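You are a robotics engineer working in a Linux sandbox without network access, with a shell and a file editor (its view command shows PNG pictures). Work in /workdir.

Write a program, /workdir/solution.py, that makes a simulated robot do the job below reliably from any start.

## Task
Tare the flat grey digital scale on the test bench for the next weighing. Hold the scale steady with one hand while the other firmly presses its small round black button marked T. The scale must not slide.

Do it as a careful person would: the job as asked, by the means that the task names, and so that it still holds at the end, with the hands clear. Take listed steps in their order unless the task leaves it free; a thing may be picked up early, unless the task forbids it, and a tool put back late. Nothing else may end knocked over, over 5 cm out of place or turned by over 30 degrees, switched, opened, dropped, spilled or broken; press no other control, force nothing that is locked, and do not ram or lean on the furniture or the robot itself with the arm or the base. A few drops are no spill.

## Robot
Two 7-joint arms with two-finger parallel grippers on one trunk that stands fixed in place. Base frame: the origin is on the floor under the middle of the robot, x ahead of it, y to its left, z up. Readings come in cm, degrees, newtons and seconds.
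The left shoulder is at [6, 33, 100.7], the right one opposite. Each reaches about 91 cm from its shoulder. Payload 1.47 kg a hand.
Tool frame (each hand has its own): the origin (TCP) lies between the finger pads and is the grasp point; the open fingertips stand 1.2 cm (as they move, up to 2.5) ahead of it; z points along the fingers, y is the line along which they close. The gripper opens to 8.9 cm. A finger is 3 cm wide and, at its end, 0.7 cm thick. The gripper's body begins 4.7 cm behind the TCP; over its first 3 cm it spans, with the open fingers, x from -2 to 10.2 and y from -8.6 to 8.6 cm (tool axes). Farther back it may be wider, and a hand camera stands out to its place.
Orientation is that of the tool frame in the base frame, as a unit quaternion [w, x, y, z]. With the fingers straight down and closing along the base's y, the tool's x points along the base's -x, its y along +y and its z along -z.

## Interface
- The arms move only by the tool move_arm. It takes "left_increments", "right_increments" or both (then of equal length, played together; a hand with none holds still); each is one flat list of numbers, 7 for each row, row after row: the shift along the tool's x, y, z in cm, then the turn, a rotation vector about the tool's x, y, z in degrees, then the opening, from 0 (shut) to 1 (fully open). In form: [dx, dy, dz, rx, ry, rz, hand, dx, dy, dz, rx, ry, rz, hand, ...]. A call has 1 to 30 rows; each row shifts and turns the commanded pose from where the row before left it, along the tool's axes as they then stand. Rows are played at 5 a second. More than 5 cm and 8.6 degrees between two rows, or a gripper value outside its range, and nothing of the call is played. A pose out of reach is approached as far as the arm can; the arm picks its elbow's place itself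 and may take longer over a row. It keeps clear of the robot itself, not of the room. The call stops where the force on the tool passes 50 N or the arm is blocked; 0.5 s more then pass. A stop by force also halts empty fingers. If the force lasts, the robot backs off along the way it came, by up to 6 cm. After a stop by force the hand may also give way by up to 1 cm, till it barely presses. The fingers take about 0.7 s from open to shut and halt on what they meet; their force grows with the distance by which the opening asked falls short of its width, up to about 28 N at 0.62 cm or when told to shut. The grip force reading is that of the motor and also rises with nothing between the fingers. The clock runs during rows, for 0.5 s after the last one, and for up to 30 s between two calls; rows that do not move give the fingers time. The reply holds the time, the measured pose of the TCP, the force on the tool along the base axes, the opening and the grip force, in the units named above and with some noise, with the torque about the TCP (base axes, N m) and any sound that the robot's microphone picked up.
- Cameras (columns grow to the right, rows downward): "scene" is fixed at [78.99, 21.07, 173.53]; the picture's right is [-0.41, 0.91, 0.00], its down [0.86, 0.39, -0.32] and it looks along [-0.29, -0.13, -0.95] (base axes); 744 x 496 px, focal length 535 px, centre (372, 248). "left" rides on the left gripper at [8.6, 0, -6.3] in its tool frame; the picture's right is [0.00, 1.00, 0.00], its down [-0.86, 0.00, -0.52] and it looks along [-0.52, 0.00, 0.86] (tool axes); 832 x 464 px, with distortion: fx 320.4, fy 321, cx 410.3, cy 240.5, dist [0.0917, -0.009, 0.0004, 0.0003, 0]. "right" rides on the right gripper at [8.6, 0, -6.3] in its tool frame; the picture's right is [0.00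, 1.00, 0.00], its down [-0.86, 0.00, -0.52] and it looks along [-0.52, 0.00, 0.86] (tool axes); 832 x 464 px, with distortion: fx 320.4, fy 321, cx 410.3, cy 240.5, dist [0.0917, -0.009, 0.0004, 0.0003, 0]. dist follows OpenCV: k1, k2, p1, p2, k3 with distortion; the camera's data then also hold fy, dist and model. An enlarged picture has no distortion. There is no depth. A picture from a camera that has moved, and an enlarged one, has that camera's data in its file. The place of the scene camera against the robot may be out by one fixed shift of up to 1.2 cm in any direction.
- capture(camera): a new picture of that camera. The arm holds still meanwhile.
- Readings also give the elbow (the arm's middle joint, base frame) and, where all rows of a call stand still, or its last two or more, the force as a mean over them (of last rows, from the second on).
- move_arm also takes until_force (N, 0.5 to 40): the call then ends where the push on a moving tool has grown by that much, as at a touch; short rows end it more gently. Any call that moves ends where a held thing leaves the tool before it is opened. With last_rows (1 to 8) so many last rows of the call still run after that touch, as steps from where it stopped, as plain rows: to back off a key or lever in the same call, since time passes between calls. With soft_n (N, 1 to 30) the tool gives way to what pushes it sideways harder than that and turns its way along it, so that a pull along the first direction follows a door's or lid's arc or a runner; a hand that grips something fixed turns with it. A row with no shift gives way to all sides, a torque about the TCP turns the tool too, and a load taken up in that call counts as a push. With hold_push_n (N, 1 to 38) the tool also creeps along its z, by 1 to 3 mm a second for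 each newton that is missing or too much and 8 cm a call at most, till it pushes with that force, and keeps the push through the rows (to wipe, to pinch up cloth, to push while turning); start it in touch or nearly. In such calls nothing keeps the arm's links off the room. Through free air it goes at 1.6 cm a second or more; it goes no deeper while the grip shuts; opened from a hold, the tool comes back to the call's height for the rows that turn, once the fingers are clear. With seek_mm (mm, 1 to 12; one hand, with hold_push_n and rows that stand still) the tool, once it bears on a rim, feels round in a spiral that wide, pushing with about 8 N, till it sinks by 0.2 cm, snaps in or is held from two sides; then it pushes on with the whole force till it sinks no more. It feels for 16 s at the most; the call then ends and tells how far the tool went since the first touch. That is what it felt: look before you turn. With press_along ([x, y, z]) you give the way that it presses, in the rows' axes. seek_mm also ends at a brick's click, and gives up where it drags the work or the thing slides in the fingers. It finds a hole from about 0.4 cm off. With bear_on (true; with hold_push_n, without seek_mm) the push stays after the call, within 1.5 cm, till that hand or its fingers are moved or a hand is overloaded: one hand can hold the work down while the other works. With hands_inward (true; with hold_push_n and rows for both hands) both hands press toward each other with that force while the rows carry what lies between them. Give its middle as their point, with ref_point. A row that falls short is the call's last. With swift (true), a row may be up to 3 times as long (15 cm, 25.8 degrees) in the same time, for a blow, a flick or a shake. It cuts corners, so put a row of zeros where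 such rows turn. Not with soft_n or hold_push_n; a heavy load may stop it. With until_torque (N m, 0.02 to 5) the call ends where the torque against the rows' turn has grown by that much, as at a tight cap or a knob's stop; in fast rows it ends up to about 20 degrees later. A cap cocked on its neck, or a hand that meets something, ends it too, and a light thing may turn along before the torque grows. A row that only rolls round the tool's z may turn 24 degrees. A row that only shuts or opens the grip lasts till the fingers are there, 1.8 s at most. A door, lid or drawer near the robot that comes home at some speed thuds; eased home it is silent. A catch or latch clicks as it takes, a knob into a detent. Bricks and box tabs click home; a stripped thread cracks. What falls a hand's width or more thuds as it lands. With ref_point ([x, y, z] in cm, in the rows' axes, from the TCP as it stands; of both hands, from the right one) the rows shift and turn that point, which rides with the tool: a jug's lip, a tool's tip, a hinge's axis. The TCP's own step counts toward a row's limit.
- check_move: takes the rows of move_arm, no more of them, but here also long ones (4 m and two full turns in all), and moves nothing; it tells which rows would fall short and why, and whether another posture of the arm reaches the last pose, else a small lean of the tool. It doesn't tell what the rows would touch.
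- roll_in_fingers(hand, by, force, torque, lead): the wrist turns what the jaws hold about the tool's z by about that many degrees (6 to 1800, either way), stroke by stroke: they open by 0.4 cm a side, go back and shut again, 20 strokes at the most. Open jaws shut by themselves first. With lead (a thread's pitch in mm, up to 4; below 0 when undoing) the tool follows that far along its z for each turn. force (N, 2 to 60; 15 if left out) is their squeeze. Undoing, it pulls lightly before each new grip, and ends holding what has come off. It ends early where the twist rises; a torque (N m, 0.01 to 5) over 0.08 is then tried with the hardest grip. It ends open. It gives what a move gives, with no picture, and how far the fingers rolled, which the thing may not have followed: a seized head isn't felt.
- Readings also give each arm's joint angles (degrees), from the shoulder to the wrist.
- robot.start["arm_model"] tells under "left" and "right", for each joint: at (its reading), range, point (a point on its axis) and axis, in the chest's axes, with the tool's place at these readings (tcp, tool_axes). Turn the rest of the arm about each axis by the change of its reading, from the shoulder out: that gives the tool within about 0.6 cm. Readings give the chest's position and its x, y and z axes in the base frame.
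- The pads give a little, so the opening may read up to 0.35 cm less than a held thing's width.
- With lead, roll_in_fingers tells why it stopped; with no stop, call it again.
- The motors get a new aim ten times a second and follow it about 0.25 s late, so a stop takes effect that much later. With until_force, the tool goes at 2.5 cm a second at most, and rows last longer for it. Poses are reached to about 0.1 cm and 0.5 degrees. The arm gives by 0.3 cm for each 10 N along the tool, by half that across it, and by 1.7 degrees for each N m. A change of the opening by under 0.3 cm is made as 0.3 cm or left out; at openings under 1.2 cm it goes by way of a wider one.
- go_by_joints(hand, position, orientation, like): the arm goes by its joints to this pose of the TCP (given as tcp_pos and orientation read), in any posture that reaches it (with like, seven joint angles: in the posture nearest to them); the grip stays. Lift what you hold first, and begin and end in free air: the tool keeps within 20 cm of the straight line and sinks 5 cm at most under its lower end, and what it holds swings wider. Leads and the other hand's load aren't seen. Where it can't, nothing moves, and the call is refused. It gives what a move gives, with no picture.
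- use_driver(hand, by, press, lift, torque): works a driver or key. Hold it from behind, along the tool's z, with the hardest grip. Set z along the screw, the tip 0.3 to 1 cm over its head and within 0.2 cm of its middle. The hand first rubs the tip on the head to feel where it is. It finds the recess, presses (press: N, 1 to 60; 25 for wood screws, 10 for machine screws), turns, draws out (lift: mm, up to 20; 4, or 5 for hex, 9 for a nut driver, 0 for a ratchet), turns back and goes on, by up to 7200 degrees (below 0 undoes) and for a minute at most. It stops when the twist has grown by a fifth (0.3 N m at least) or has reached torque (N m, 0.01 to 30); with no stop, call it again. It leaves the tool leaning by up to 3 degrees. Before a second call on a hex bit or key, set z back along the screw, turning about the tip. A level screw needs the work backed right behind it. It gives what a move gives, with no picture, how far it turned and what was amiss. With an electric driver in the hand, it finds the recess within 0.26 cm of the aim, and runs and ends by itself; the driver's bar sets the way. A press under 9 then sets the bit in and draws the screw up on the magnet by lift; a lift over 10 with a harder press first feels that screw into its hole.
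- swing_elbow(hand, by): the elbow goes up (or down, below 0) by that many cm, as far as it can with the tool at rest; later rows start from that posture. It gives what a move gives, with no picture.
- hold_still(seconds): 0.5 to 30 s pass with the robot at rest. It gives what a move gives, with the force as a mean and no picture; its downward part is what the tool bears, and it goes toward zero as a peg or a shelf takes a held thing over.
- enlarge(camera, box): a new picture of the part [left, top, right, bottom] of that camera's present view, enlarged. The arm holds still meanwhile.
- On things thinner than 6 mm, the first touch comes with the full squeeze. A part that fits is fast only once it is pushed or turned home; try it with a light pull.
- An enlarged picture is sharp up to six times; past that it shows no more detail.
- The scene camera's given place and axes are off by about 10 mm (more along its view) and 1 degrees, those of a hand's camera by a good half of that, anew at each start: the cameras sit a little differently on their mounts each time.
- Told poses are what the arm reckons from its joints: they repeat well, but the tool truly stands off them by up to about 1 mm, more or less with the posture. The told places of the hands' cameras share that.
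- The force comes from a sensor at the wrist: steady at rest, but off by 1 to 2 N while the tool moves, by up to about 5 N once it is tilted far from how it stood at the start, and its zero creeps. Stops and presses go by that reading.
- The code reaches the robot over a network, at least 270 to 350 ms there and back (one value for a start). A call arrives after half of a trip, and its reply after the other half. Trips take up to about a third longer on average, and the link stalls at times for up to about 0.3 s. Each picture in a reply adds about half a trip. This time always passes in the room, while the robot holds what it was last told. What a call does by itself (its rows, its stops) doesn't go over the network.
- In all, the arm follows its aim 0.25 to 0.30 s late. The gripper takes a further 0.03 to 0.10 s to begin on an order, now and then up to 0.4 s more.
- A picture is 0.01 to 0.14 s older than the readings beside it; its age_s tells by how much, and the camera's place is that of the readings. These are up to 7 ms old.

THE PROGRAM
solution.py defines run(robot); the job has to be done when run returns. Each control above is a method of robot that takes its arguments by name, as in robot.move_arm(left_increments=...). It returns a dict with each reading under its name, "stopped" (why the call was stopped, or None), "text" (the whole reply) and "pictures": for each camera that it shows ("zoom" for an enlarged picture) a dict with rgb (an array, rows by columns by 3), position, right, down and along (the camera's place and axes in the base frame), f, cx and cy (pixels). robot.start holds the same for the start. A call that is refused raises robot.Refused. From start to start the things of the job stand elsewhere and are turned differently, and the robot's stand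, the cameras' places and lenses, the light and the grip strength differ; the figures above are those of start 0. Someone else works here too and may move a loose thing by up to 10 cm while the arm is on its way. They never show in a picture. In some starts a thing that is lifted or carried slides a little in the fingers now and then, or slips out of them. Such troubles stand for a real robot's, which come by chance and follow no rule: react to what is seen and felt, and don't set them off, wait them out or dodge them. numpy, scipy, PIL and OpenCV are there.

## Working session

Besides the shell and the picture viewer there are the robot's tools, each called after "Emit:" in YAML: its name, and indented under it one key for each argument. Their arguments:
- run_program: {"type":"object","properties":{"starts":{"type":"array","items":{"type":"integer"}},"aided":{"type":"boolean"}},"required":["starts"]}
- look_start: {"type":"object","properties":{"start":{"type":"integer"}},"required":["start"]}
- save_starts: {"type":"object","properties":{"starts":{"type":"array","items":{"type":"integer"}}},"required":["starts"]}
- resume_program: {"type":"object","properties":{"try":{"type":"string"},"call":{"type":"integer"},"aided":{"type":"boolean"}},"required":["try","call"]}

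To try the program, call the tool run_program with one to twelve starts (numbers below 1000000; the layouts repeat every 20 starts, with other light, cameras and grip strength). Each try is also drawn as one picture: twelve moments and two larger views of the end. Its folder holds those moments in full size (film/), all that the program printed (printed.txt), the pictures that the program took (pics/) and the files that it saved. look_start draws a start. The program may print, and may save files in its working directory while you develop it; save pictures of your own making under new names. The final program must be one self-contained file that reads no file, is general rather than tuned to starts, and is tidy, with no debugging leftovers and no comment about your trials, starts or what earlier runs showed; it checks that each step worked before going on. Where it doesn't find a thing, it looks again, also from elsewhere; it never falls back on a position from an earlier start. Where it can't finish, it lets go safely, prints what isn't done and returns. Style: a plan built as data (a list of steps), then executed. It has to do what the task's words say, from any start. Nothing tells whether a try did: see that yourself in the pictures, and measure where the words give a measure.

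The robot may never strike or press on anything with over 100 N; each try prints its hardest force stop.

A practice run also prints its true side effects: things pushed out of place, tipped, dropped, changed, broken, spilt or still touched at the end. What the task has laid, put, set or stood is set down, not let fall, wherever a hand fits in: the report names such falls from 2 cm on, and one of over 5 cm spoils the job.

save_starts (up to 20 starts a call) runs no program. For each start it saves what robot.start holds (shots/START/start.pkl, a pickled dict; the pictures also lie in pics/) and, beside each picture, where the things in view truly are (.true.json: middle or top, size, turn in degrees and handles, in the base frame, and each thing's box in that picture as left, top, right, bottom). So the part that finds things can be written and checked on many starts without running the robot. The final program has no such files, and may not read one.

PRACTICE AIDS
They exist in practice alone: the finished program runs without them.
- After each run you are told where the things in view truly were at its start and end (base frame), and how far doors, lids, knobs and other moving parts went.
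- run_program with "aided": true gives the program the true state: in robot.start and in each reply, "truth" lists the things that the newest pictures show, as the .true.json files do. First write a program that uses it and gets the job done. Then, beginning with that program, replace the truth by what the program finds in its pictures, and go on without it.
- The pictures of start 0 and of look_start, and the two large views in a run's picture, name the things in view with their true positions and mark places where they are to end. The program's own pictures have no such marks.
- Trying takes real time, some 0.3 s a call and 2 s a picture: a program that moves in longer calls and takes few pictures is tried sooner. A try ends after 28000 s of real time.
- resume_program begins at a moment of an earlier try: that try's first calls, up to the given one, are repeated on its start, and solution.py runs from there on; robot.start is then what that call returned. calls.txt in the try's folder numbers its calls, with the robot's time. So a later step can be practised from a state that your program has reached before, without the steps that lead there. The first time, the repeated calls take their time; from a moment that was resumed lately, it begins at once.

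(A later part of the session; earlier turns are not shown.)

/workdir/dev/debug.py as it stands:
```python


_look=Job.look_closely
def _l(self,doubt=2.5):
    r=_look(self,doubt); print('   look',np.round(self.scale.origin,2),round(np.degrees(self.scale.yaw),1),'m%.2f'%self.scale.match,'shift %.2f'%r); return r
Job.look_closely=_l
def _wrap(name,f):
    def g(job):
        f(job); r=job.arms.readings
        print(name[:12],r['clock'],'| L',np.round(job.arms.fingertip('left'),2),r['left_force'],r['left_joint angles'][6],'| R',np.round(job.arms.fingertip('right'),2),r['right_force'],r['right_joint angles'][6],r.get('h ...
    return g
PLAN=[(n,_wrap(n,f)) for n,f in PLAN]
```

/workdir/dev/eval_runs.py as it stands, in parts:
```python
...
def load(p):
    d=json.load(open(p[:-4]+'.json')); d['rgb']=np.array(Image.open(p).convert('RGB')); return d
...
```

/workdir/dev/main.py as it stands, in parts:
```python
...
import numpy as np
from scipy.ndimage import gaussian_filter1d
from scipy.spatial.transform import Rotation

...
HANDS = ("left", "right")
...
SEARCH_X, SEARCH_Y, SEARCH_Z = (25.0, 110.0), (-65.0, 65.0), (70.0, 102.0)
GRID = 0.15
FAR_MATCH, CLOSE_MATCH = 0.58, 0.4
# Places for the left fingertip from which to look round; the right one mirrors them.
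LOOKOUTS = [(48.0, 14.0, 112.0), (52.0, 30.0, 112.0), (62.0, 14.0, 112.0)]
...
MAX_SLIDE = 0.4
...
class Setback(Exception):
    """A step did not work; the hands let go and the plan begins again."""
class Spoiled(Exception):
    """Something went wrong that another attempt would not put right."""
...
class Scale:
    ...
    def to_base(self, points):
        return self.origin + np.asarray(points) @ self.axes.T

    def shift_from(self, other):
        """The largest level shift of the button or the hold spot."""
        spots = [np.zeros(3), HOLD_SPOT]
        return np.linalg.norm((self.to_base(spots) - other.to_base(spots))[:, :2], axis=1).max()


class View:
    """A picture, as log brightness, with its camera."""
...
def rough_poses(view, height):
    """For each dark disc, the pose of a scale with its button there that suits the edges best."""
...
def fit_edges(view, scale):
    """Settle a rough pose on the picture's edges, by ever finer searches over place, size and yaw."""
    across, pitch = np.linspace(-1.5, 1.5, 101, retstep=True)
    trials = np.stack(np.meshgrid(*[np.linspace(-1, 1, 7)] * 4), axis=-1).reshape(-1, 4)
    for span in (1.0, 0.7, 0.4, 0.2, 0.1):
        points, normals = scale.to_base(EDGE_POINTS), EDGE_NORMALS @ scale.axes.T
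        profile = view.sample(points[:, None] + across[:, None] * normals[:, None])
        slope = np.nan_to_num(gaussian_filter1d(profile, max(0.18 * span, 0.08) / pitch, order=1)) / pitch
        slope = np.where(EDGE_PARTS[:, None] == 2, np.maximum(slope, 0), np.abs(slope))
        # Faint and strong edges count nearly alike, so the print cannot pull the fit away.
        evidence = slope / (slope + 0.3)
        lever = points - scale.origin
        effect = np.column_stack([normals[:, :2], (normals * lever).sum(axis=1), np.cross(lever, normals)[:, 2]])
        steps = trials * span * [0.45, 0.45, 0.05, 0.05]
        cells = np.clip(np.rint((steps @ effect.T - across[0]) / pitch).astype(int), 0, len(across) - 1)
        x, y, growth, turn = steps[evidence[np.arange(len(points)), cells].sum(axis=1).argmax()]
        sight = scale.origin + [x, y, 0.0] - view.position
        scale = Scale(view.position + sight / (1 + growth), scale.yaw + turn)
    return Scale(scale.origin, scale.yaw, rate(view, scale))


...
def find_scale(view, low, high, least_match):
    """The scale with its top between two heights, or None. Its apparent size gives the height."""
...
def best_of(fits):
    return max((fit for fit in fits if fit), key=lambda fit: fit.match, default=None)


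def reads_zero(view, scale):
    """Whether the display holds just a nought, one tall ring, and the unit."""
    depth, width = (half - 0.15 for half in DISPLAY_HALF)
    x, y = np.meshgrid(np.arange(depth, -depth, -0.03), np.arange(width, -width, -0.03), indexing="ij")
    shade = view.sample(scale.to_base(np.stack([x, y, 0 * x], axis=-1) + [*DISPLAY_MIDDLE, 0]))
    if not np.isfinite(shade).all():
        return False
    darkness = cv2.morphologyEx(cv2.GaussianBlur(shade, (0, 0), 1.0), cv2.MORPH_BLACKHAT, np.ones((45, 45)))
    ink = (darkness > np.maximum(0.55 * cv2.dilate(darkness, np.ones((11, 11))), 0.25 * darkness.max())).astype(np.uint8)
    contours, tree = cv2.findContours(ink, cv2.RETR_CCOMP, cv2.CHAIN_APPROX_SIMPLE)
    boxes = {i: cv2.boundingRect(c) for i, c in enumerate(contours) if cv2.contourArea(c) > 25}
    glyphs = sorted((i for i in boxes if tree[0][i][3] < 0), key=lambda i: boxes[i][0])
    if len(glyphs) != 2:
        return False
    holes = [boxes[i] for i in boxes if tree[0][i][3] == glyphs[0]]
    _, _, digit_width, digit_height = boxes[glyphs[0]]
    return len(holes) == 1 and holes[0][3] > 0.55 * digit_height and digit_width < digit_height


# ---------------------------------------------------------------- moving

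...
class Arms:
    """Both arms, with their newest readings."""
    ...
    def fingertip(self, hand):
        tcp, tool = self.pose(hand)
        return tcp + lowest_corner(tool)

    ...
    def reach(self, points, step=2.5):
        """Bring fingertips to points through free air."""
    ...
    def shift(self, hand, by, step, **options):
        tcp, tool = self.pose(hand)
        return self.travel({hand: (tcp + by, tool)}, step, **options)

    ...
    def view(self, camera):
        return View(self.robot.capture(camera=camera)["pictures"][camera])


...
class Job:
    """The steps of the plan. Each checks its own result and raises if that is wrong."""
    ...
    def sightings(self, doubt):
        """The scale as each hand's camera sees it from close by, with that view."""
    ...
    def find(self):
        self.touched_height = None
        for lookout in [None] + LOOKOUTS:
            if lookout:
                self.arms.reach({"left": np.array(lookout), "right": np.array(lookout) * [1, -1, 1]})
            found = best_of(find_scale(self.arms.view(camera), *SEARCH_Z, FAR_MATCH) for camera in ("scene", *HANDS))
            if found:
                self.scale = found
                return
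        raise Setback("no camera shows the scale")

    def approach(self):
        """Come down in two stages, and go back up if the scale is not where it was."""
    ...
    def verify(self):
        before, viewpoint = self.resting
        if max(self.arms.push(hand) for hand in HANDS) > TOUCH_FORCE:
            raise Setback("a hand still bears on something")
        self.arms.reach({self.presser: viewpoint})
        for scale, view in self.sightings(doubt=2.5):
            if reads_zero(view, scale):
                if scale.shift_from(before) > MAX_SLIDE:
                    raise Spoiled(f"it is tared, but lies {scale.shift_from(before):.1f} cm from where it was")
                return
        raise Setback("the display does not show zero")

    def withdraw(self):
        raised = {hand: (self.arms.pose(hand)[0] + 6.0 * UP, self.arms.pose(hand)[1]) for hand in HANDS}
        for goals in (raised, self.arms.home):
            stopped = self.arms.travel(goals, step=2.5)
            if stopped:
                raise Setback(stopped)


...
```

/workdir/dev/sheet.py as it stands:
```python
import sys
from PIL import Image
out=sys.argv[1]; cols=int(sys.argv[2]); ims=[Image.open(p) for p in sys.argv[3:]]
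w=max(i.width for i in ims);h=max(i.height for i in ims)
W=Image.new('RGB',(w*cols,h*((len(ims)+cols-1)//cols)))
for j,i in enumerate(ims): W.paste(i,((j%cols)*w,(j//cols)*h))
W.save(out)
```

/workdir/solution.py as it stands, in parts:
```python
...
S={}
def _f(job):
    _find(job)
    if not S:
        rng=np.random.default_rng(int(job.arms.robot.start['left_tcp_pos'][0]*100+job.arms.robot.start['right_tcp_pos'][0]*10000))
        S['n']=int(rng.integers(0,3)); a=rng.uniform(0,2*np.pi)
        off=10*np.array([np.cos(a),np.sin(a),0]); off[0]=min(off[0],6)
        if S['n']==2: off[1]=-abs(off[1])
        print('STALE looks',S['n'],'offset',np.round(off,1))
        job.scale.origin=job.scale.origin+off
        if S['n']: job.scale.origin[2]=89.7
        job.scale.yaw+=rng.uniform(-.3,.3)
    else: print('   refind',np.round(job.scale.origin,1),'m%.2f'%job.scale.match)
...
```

View /workdir/pics/b.png

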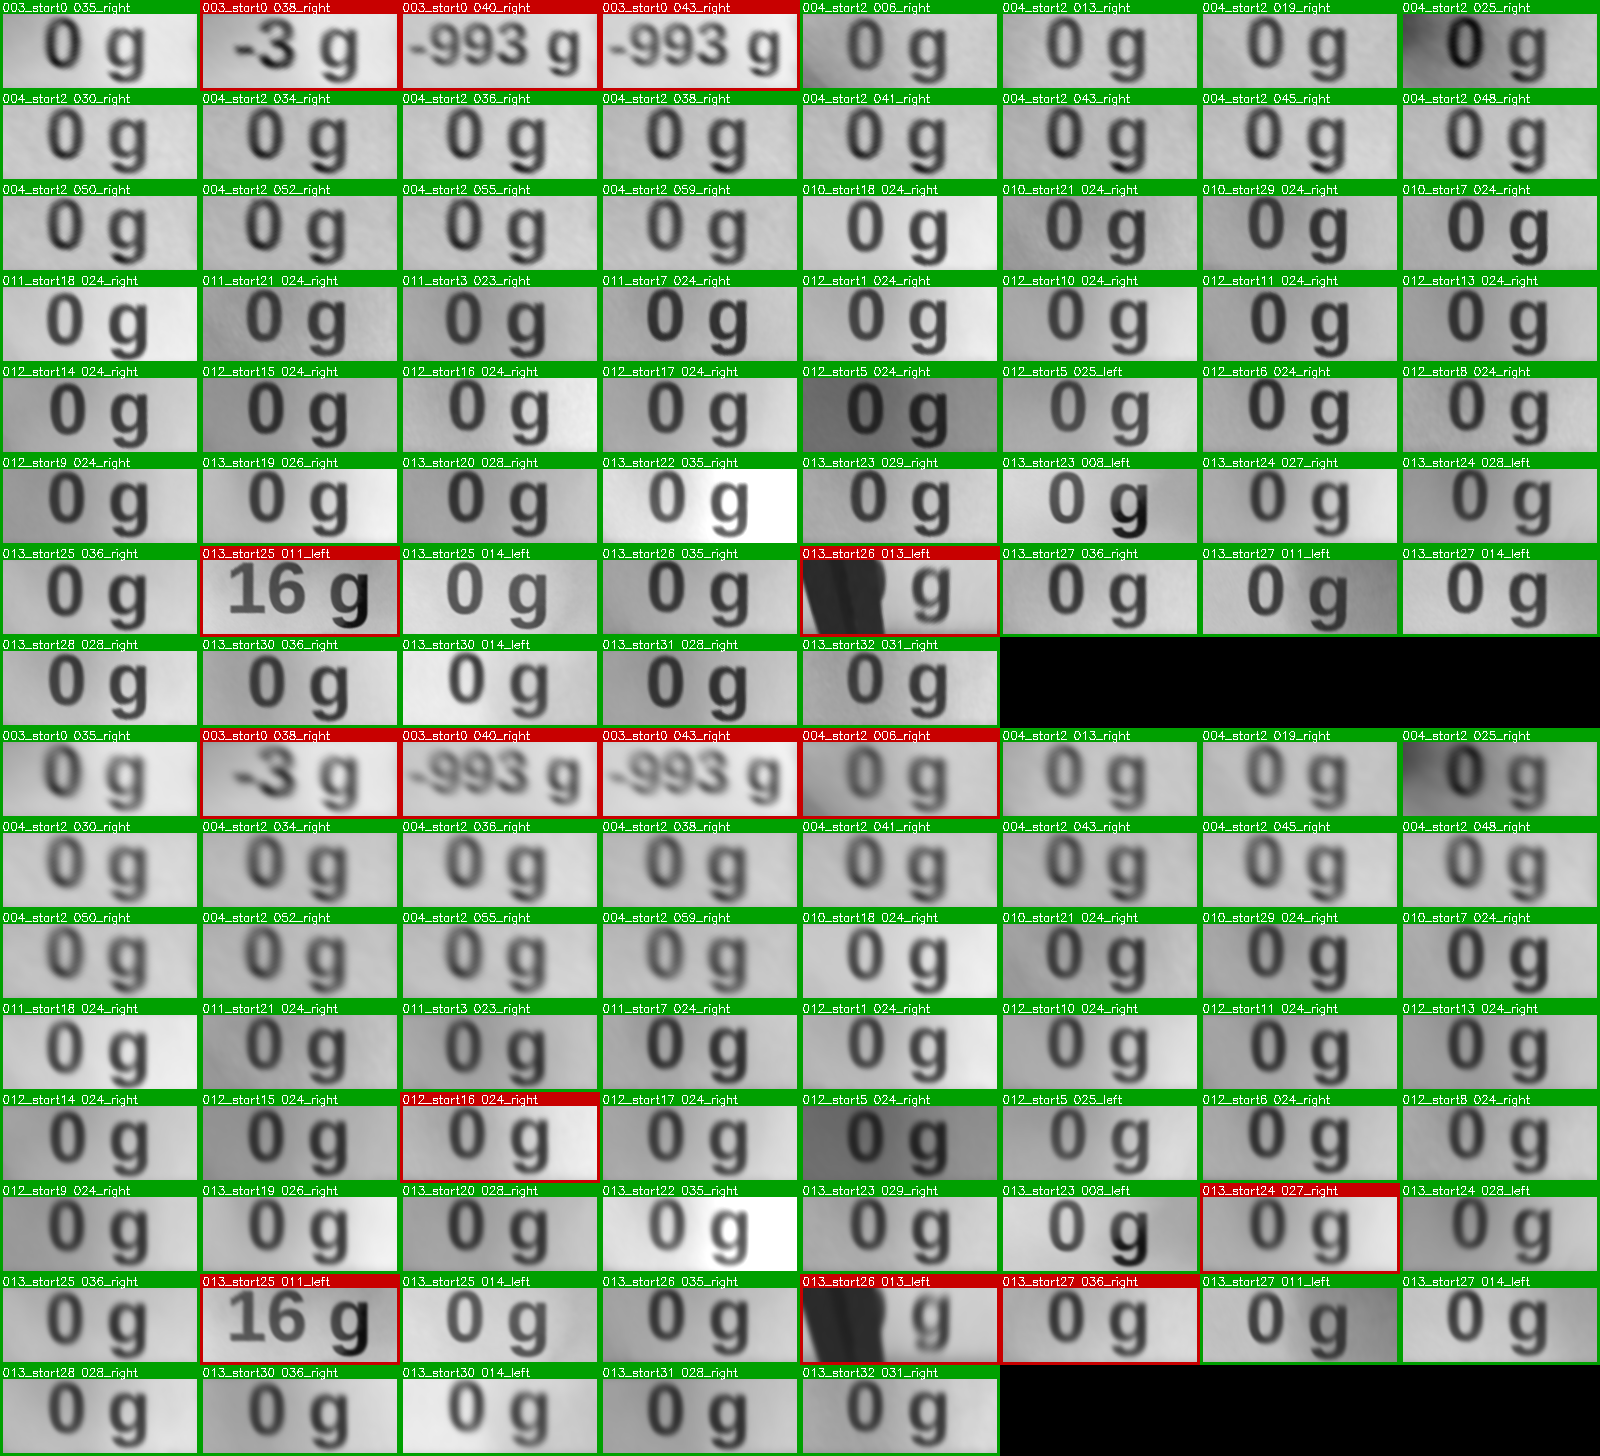

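```bash
cd /workdir; python3 - <<'EOF'
s=open('dev/main.py').read()
def rep(a,b):
    global s
    assert s.count(a)==1,(s.count(a),a)
    s=s.replace(a,b)
i=s.index("    darkness = cv2.morphologyEx("); j=s.index("# ---------------------------------------------------------------- moving")
s=s[:i]+'''    darkness = ndimage.black_tophat(ndimage.gaussian_filter(shade, 1.0), size=45)
    ink = darkness > np.maximum(0.55 * ndimage.maximum_filter(darkness, 11), 0.25 * darkness.max())
    runs = ndimage.find_objects(ndimage.label(ink.sum(axis=0) > 2)[0])
    glyphs = [ink[:, run] for run, in runs if ink[:, run].sum() > 40]
    if len(glyphs) != 2:
        return False
    digit = glyphs[0]
    holes = ndimage.binary_fill_holes(digit) & ~digit
    height = digit.any(axis=1).sum()
    return ndimage.label(holes)[1] == 1 and holes.any(axis=1).sum() > 0.5 * height and digit.shape[1] < height


'''+s[j:]
rep("from scipy.ndimage import gaussian_filter1d\n","from scipy import ndimage\n")
rep("""        slope = np.nan_to_num(gaussian_filter1d(profile, max(0.18 * span, 0.08) / pitch, order=1)) / pitch
""","""        blur = max(0.18 * span, 0.08) / pitch
        slope = np.nan_to_num(ndimage.gaussian_filter1d(profile, blur, order=1)) / pitch
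""")
rep('''        for scale, view in self.sightings(doubt=2.5):
            if reads_zero(view, scale):
                if scale.shift_from(before) > MAX_SLIDE:
                    raise Spoiled(f"it is tared, but lies {scale.shift_from(before):.1f} cm from where it was")
                return
        raise Setback("the display does not show zero")
''','''        sightings = list(self.sightings(doubt=2.5))
        if not any(reads_zero(view, scale) for scale, view in sightings):
            raise Setback("the display is not seen to show zero")
        slide = min(scale.shift_from(before) for scale, _ in sightings)
        if slide > MAX_SLIDE:
            raise Spoiled(f"it is tared, but lies {slide:.1f} cm from where it was")
''')
open('dev/main.py','w').write(s)
EOF
cat > dev/eval_start.py <<'EOF'
import sys,pickle,json,time; sys.path.insert(0,'dev')
import numpy as np, main as M
lo,hi=int(sys.argv[1]),int(sys.argv[2])
for n in range(lo,hi):
    s=pickle.load(open(f'shots/{n}/start.pkl','rb'))
    tr=np.array([t for t in json.load(open(f'shots/{n}/pics/000_scene.true.json'))['things'] if 'button' in t['name']][0]['centre'])
    line=f'{n:3d}'
    for cam in ('scene','left','right'):
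        v=M.View(s['pictures'][cam])
        far,near=np.maximum(v.position[2]-np.array(M.SEARCH_Z),3.0)
        depths=np.geomspace(near,far,2+int(np.log(far/near)/0.2))
        fits=[M.fit_edges(v,r) for d in depths for r in M.rough_poses(v,v.position[2]-d)]
        fits=[f for f in fits if M.SEARCH_Z[0]<f.origin[2]<M.SEARCH_Z[1]]
        ok=lambda f: np.linalg.norm(f.origin[:2]-tr[:2])<5 and abs(f.origin[2]-89.8)<7 and abs((np.degrees(f.yaw)+180)%360-180)<12
        g=M.best_of(f for f in fits if ok(f)); b=M.best_of(f for f in fits if not ok(f))
        line+=f' | {cam[0]} '+(f'{g.match:.2f} dz{g.origin[2]-89.8:+.1f} dxy{np.linalg.norm(g.origin[:2]-tr[:2]):.1f}' if g else '--                ')+f' bad {b.match if b else 0:.2f}'
    print(line,flush=True)
EOF
export OPENBLAS_NUM_THREADS=1 OMP_NUM_THREADS=1
python3 dev/eval_read.py; cp pics/a.png /tmp/a0.png; python3 dev/eval_read.py 1.2; python3 dev/sheet.py pics/b.png 1 /tmp/a0.png pics/a.png
(python3 dev/eval_start.py 0 30 > /tmp/e1 & python3 dev/eval_start.py 30 60 > /tmp/e2; wait); cat /tmp/e1 /tmp/e2
```

```text
  0 | s 0.85 dz+0.5 dxy0.4 bad 0.00 | l --                 bad 0.46 | r 0.52 dz-1.8 dxy0.8 bad 0.40
  1 | s 0.89 dz+1.6 dxy0.8 bad 0.30 | l 0.91 dz-0.8 dxy0.3 bad 0.46 | r --                 bad 0.29
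  2 | s 0.89 dz-2.1 dxy1.8 bad 0.21 | l 0.86 dz-0.2 dxy0.8 bad 0.40 | r --                 bad 0.42
  3 | s 0.85 dz-3.7 dxy2.2 bad 0.00 | l 0.83 dz-0.5 dxy0.6 bad 0.54 | r 0.57 dz-0.1 dxy0.6 bad 0.43
  4 | s 0.90 dz+1.1 dxy2.3 bad 0.00 | l --                 bad 0.49 | r --                 bad 0.38
  5 | s 0.89 dz+0.4 dxy1.3 bad 0.00 | l 0.84 dz+0.1 dxy0.3 bad 0.48 | r 0.71 dz-0.8 dxy0.2 bad 0.36
  6 | s 0.94 dz+0.8 dxy1.0 bad 0.00 | l 0.84 dz-0.3 dxy0.4 bad 0.40 | r 0.49 dz-0.4 dxy0.5 bad 0.43
  7 | s 0.71 dz+1.7 dxy1.6 bad 0.00 | l --                 bad 0.45 | r 0.71 dz+0.8 dxy0.9 bad 0.38
  8 | s 0.92 dz-0.8 dxy2.8 bad 0.00 | l 0.88 dz-0.5 dxy0.5 bad 0.37 | r 0.75 dz+0.1 dxy0.5 bad 0.35
  9 | s 0.89 dz+2.5 dxy1.4 bad 0.00 | l 0.85 dz-0.9 dxy0.5 bad 0.47 | r 0.59 dz+0.5 dxy0.1 bad 0.46
 10 | s 0.91 dz-1.0 dxy1.1 bad 0.41 | l 0.84 dz-1.6 dxy1.6 bad 0.46 | r --                 bad 0.42
 11 | s 0.91 dz+0.8 dxy0.5 bad 0.16 | l 0.90 dz+0.8 dxy0.5 bad 0.51 | r 0.74 dz+0.1 dxy1.2 bad 0.34
 12 | s 0.81 dz-0.3 dxy1.7 bad 0.26 | l --                 bad 0.53 | r --                 bad 0.32
 13 | s 0.92 dz-0.5 dxy1.1 bad 0.00 | l --                 bad 0.25 | r --                 bad 0.43
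 14 | s 0.87 dz+0.8 dxy1.1 bad 0.00 | l 0.79 dz-0.6 dxy0.6 bad 0.31 | r 0.58 dz+0.1 dxy0.2 bad 0.37
 15 | s 0.87 dz+1.0 dxy2.7 bad 0.23 | l --                 bad 0.43 | r --                 bad 0.38
 16 | s 0.89 dz-0.8 dxy2.5 bad 0.00 | l 0.87 dz+1.6 dxy0.8 bad 0.45 | r 0.63 dz+0.5 dxy0.1 bad 0.43
 17 | s 0.86 dz-1.1 dxy0.6 bad 0.22 | l 0.29 dz+1.0 dxy4.5 bad 0.50 | r 0.69 dz-0.2 dxy0.7 bad 0.33
 18 | s 0.88 dz-0.5 dxy0.9 bad 0.16 | l 0.87 dz-0.7 dxy1.1 bad 0.50 | r --                 bad 0.28
 19 | s 0.81 dz-1.9 dxy1.3 bad 0.00 | l 0.80 dz+0.8 dxy0.4 bad 0.43 | r 0.64 dz+0.3 dxy0.7 bad 0.37
 20 | s 0.84 dz+0.6 dxy2.5 bad 0.00 | l 0.88 dz-0.0 dxy0.6 bad 0.45 | r --                 bad 0.43
 21 | s 0.62 dz+4.4 dxy1.8 bad 0.00 | l 0.84 dz-1.0 dxy0.9 bad 0.39 | r 0.27 dz-1.6 dxy0.9 bad 0.46
 22 | s 0.91 dz-1.2 dxy0.1 bad 0.00 | l --                 bad 0.48 | r --                 bad 0.34
 23 | s 0.89 dz+0.6 dxy2.3 bad 0.23 | l 0.86 dz+0.3 dxy0.4 bad 0.45 | r --                 bad 0.35
 24 | s 0.91 dz-1.7 dxy2.1 bad 0.00 | l 0.85 dz+0.2 dxy0.6 bad 0.35 | r 0.59 dz-0.0 dxy0.4 bad 0.43
 25 | s 0.88 dz-1.1 dxy0.8 bad 0.00 | l --                 bad 0.44 | r --                 bad 0.40
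 26 | s 0.85 dz-0.4 dxy0.9 bad 0.00 | l 0.88 dz-0.7 dxy0.2 bad 0.40 | r --                 bad 0.42
 27 | s 0.83 dz-0.7 dxy1.3 bad 0.00 | l 0.83 dz-0.0 dxy0.7 bad 0.44 | r --                 bad 0.41
 28 | s 0.95 dz-0.5 dxy1.9 bad 0.28 | l 0.86 dz+0.5 dxy0.6 bad 0.46 | r --                 bad 0.36
 29 | s 0.72 dz+2.1 dxy1.4 bad 0.00 | l 0.27 dz-0.3 dxy4.1 bad 0.52 | r 0.59 dz+1.5 dxy0.3 bad 0.36
 30 | s 0.90 dz+0.2 dxy0.6 bad 0.32 | l 0.86 dz-1.4 dxy0.4 bad 0.51 | r 0.75 dz+1.3 dxy0.8 bad 0.34
 31 | s 0.69 dz+1.0 dxy2.0 bad 0.27 | l 0.83 dz+1.1 dxy0.6 bad 0.42 | r 0.74 dz-0.0 dxy1.0 bad 0.42
 32 | s 0.89 dz+1.0 dxy0.5 bad 0.29 | l --                 bad 0.41 | r 0.47 dz-1.7 dxy1.2 bad 0.36
 33 | s 0.84 dz-0.9 dxy0.5 bad 0.00 | l --                 bad 0.49 | r 0.58 dz-1.6 dxy1.1 bad 0.40
 34 | s 0.94 dz+1.4 dxy1.2 bad 0.00 | l --                 bad 0.46 | r 0.48 dz-0.5 dxy0.3 bad 0.36
 35 | s 0.69 dz+0.3 dxy2.1 bad 0.25 | l --                 bad 0.19 | r 0.79 dz-0.4 dxy0.2 bad 0.40
 36 | s 0.74 dz-2.0 dxy1.4 bad 0.00 | l --                 bad 0.45 | r --                 bad 0.38
 37 | s 0.68 dz-2.1 dxy2.2 bad 0.23 | l 0.84 dz-0.7 dxy0.6 bad 0.45 | r 0.68 dz+0.1 dxy0.4 bad 0.35
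 38 | s 0.92 dz-1.0 dxy2.0 bad 0.34 | l 0.86 dz+0.5 dxy0.6 bad 0.46 | r 0.44 dz-0.2 dxy0.4 bad 0.37
 39 | s 0.94 dz-0.2 dxy0.3 bad 0.00 | l 0.84 dz+0.9 dxy0.7 bad 0.47 | r 0.68 dz-1.8 dxy0.2 bad 0.39
 40 | s 0.63 dz+0.4 dxy2.0 bad 0.00 | l 0.83 dz-0.0 dxy0.1 bad 0.46 | r 0.61 dz+0.8 dxy1.1 bad 0.42
 41 | s 0.90 dz-0.2 dxy0.7 bad 0.00 | l 0.85 dz+0.4 dxy0.4 bad 0.40 | r --                 bad 0.38
 42 | s 0.93 dz+2.8 dxy0.5 bad 0.00 | l --                 bad 0.47 | r --                 bad 0.32
 43 | s 0.89 dz-2.2 dxy1.9 bad 0.00 | l 0.87 dz-0.9 dxy1.2 bad 0.49 | r --                 bad 0.40
 44 | s 0.88 dz+2.2 dxy1.0 bad 0.00 | l --                 bad 0.48 | r 0.60 dz+0.6 dxy0.9 bad 0.39
 45 | s 0.84 dz+0.2 dxy2.5 bad 0.00 | l 0.92 dz-0.0 dxy0.9 bad 0.53 | r 0.70 dz-0.2 dxy0.8 bad 0.38
 46 | s 0.91 dz-0.2 dxy0.9 bad 0.17 | l --                 bad 0.47 | r 0.62 dz+0.1 dxy0.7 bad 0.39
 47 | s 0.89 dz+0.6 dxy0.4 bad 0.00 | l --                 bad 0.34 | r 0.79 dz-0.8 dxy1.1 bad 0.47
 48 | s 0.94 dz-1.1 dxy1.2 bad 0.00 | l --                 bad 0.48 | r 0.66 dz-0.4 dxy0.8 bad 0.43
 49 | s 0.82 dz+2.3 dxy0.8 bad 0.00 | l 0.86 dz+0.6 dxy0.5 bad 0.46 | r 0.63 dz+1.1 dxy0.5 bad 0.42
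 50 | s 0.85 dz+0.1 dxy1.8 bad 0.00 | l 0.26 dz+0.0 dxy4.0 bad 0.47 | r 0.49 dz+0.4 dxy0.2 bad 0.39
 51 | s 0.78 dz-2.6 dxy0.8 bad 0.27 | l 0.89 dz+0.5 dxy0.7 bad 0.52 | r --                 bad 0.33
 52 | s 0.88 dz-0.8 dxy0.9 bad 0.00 | l --                 bad 0.47 | r 0.47 dz-1.2 dxy0.3 bad 0.42
 53 | s 0.91 dz-0.5 dxy1.4 bad 0.16 | l 0.83 dz-0.2 dxy0.6 bad 0.51 | r 0.70 dz-1.1 dxy0.7 bad 0.45
 54 | s 0.69 dz-1.1 dxy1.6 bad 0.00 | l 0.61 dz-0.4 dxy0.9 bad 0.29 | r 0.43 dz-1.6 dxy0.3 bad 0.36
 55 | s 0.92 dz-0.2 dxy0.8 bad 0.31 | l 0.85 dz-1.5 dxy0.5 bad 0.46 | r 0.64 dz-1.3 dxy0.3 bad 0.14
 56 | s 0.72 dz+0.0 dxy2.3 bad 0.25 | l --                 bad 0.44 | r 0.58 dz+0.5 dxy0.9 bad 0.45
 57 | s 0.91 dz+0.8 dxy2.4 bad 0.39 | l --                 bad 0.51 | r 0.69 dz+0.4 dxy0.5 bad 0.41
 58 | s 0.91 dz-0.0 dxy2.7 bad 0.00 | l 0.78 dz-1.1 dxy0.6 bad 0.39 | r --                 bad 0.36
 59 | s 0.92 dz+0.2 dxy1.5 bad 0.00 | l 0.26 dz-1.8 dxy4.1 bad 0.43 | r 0.61 dz-0.2 dxy0.7 bad 0.37
```

View /workdir/pics/b.png

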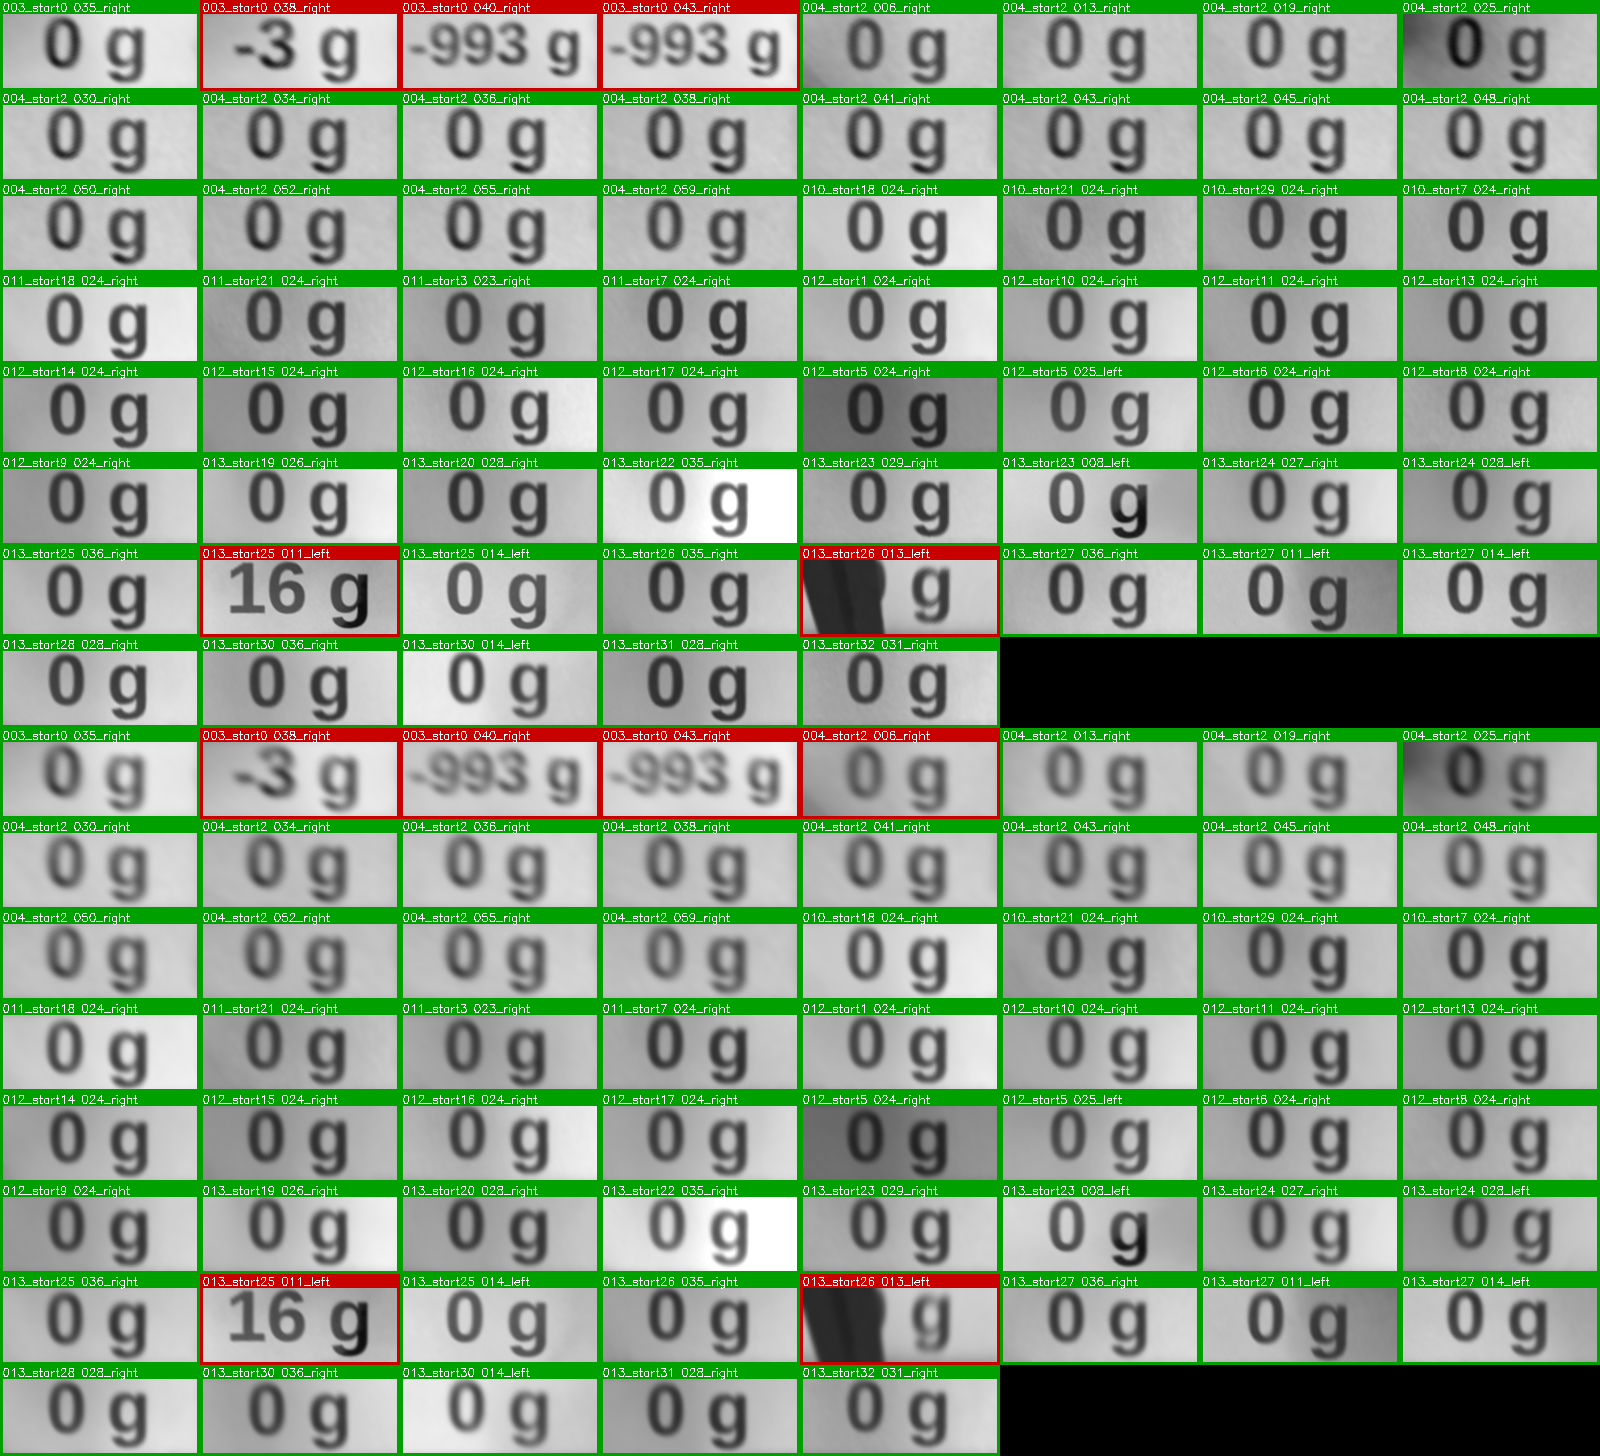

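```bash
cd /workdir; cat > dev/eval_false.py <<'EOF'
import sys; sys.path.insert(0,'dev')
from eval_runs import *
for d in sorted(glob.glob(sys.argv[1])):
    n=int(re.search(r'start(\d+)',d).group(1))
    tr=np.array([t for t in json.load(open(f'shots/{n}/pics/000_scene.true.json'))['things'] if 'button' in t['name']][0]['centre'])
    line=d[5:]+':'
    for p in sorted(glob.glob(d+'/pics/*_right.png')+glob.glob(d+'/pics/*_left.png')):
        if int(p.split('/')[-1][:3])<4: continue
        v=M.View(load(p)); doubt=7 if v.position[2]>104 else 2.5
        lo,hi=89.7-doubt,89.7+doubt
        far,near=np.maximum(v.position[2]-np.array([lo,hi]),3.0)
        depths=np.geomspace(near,far,2+int(np.log(far/near)/0.2))
        fits=[M.fit_edges(v,r) for dd in depths for r in M.rough_poses(v,v.position[2]-dd)]
        fits=[f for f in fits if lo<f.origin[2]<hi]
        ok=lambda f: np.linalg.norm(f.origin[:2]-tr[:2])<2.5 and abs((np.degrees(f.yaw)+180)%360-180)<6
        g=M.best_of(f for f in fits if ok(f)); b=M.best_of(f for f in fits if not ok(f))
        line+=f' {p.split("_")[-1][0]}{"H" if doubt>3 else ""} {g.match if g else 0:.2f}/{b.match if b else 0:.2f}'+(f'@{np.linalg.norm(b.origin[:2]-tr[:2]):.0f}' if b and b.match>0.36 else '')
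    print(line,flush=True)
EOF
export OPENBLAS_NUM_THREADS=1 OMP_NUM_THREADS=1
(python3 dev/eval_false.py 'runs/013_*' > /tmp/e1 & python3 dev/eval_false.py 'runs/012_*' > /tmp/e2; wait); cat /tmp/e1 /tmp/e2
```

```text
013_start19: rH 0.51/0.23 rH 0.90/0.35 r 0.68/0.24 r 0.66/0.37@5 r 0.64/0.39@5 r 0.72/0.32
013_start20: r 0.57/0.00 rH 0.87/0.32 r 0.70/0.35 r 0.69/0.31 r 0.68/0.37@4 r 0.74/0.28
013_start22: r 0.00/0.00 l 0.00/0.00 l 0.00/0.19 r 0.55/0.00 rH 0.84/0.37@5 r 0.72/0.35 r 0.69/0.26 r 0.64/0.27 r 0.73/0.39@8
013_start23: r 0.00/0.19 l 0.74/0.00 rH 0.83/0.39@5 r 0.70/0.28 r 0.64/0.30 r 0.62/0.27 r 0.73/0.37@8
013_start24: rH 0.74/0.12 rH 0.88/0.35 r 0.76/0.28 r 0.70/0.28 r 0.67/0.33 r 0.76/0.36 l 0.71/0.23
013_start25: r 0.00/0.00 l 0.59/0.00 l 0.79/0.00 r 0.00/0.00 rH 0.87/0.29 r 0.67/0.28 r 0.65/0.36 r 0.59/0.36 r 0.67/0.30
013_start26: r 0.68/0.00 l 0.48/0.14 r 0.74/0.11 rH 0.85/0.38@4 r 0.74/0.30 r 0.67/0.29 r 0.65/0.38@4 r 0.72/0.30
013_start27: r 0.00/0.20 l 0.48/0.00 l 0.69/0.00 r 0.00/0.00 rH 0.88/0.34 r 0.76/0.28 r 0.70/0.31 r 0.62/0.28 r 0.76/0.27
013_start28: r 0.67/0.25 rH 0.83/0.31 r 0.65/0.34 r 0.65/0.28 r 0.63/0.27 r 0.65/0.32
013_start30: r 0.00/0.00 l 0.00/0.00 l 0.58/0.27 r 0.65/0.00 rH 0.90/0.44@3 r 0.66/0.33 r 0.64/0.20 r 0.62/0.22 r 0.64/0.26
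013_start31: r 0.63/0.22 rH 0.86/0.34 r 0.70/0.32 r 0.65/0.29 r 0.61/0.29 r 0.68/0.39@5
013_start32: rH 0.92/0.32 rH 0.83/0.35 r 0.62/0.36 r 0.58/0.30 r 0.65/0.30 r 0.62/0.28 r 0.63/0.34
012_start1: rH 0.92/0.32 r 0.67/0.19 r 0.67/0.24 r 0.62/0.36 r 0.71/0.28
012_start10: rH 0.83/0.36@5 r 0.70/0.36@5 r 0.66/0.26 r 0.65/0.31 r 0.70/0.29
012_start11: rH 0.86/0.30 r 0.66/0.34 r 0.61/0.28 r 0.59/0.37@4 r 0.63/0.32
012_start13: rH 0.90/0.29 r 0.69/0.32 r 0.68/0.26 r 0.66/0.28 r 0.71/0.30
012_start14: rH 0.86/0.38@13 r 0.67/0.26 r 0.67/0.28 r 0.64/0.29 r 0.69/0.28
012_start15: rH 0.81/0.36 r 0.66/0.28 r 0.64/0.33 r 0.62/0.28 r 0.70/0.26
012_start16: rH 0.85/0.37@4 r 0.71/0.39@4 r 0.65/0.25 r 0.65/0.29 r 0.70/0.26
012_start17: rH 0.83/0.38@4 r 0.70/0.38@7 r 0.67/0.24 r 0.67/0.24 r 0.69/0.37@7
012_start5: rH 0.85/0.38@4 r 0.61/0.37@8 r 0.58/0.24 r 0.57/0.30 r 0.59/0.30 l 0.73/0.29
012_start6: rH 0.85/0.35 r 0.71/0.38@4 r 0.68/0.27 r 0.60/0.31 r 0.71/0.30
012_start8: rH 0.87/0.39@4 r 0.70/0.33 r 0.63/0.25 r 0.65/0.27 r 0.69/0.32
012_start9: rH 0.92/0.35 r 0.68/0.41@7 r 0.64/0.25 r 0.63/0.31 r 0.67/0.34
```

```bash
cd /workdir; python3 - <<'EOF'
s=open('dev/main.py').read()
def rep(a,b):
    global s
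    assert s.count(a)==1,(s.count(a),a)
    s=s.replace(a,b)
rep("FAR_MATCH, CLOSE_MATCH = 0.58, 0.4\n",'FAR_MATCH, CLOSE_MATCH = {"scene": 0.52, "left": 0.64, "right": 0.64}, 0.45\n')
rep('''            found = best_of(find_scale(self.arms.view(camera), *SEARCH_Z, FAR_MATCH) for camera in ("scene", *HANDS))
''','''            found = best_of(find_scale(self.arms.view(camera), *SEARCH_Z, least_match)
                            for camera, least_match in FAR_MATCH.items())
''')
open('dev/main.py','w').write(s)
EOF
cat > dev/shove.py <<'EOF'


_run=run
def run(robot):
    job=Job(robot); job.find(); job.approach(); a=job.arms; sc=job.scale
    k=int(robot.start['left_tcp_pos'][0]*100+robot.start['right_tcp_pos'][0]*10000)%3
    y0=[5.5,6.5,4.5][k]; print('SHOVE at',y0)
    a.reach({'right':a.fingertip('right')+[-5,-8,8]})
    a.reach({'left':sc.to_base([-5.5,y0,3])}); z=89.0
    p=sc.to_base([-5.5,y0,0]); p[2]=z; a.reach({'left':p},step=0.8)
    a.shift('left',np.array([11.5,0,0]),step=0.6); a.shift('left',np.array([-2.,0,5]),step=1.0)
    job.withdraw()
    _view=Arms.view; S={'n':0}
    def v(self,cam):
        r=_view(self,cam); S['n']+=1
        if cam=='scene' or S['n']<=3: r.shade[:]=4.0
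        return r
    Arms.view=v
    _run(robot)
EOF
cat dev/main.py dev/debug.py dev/shove.py > solution.py; python3 -c "import solution"
```

```text
(no output)
```

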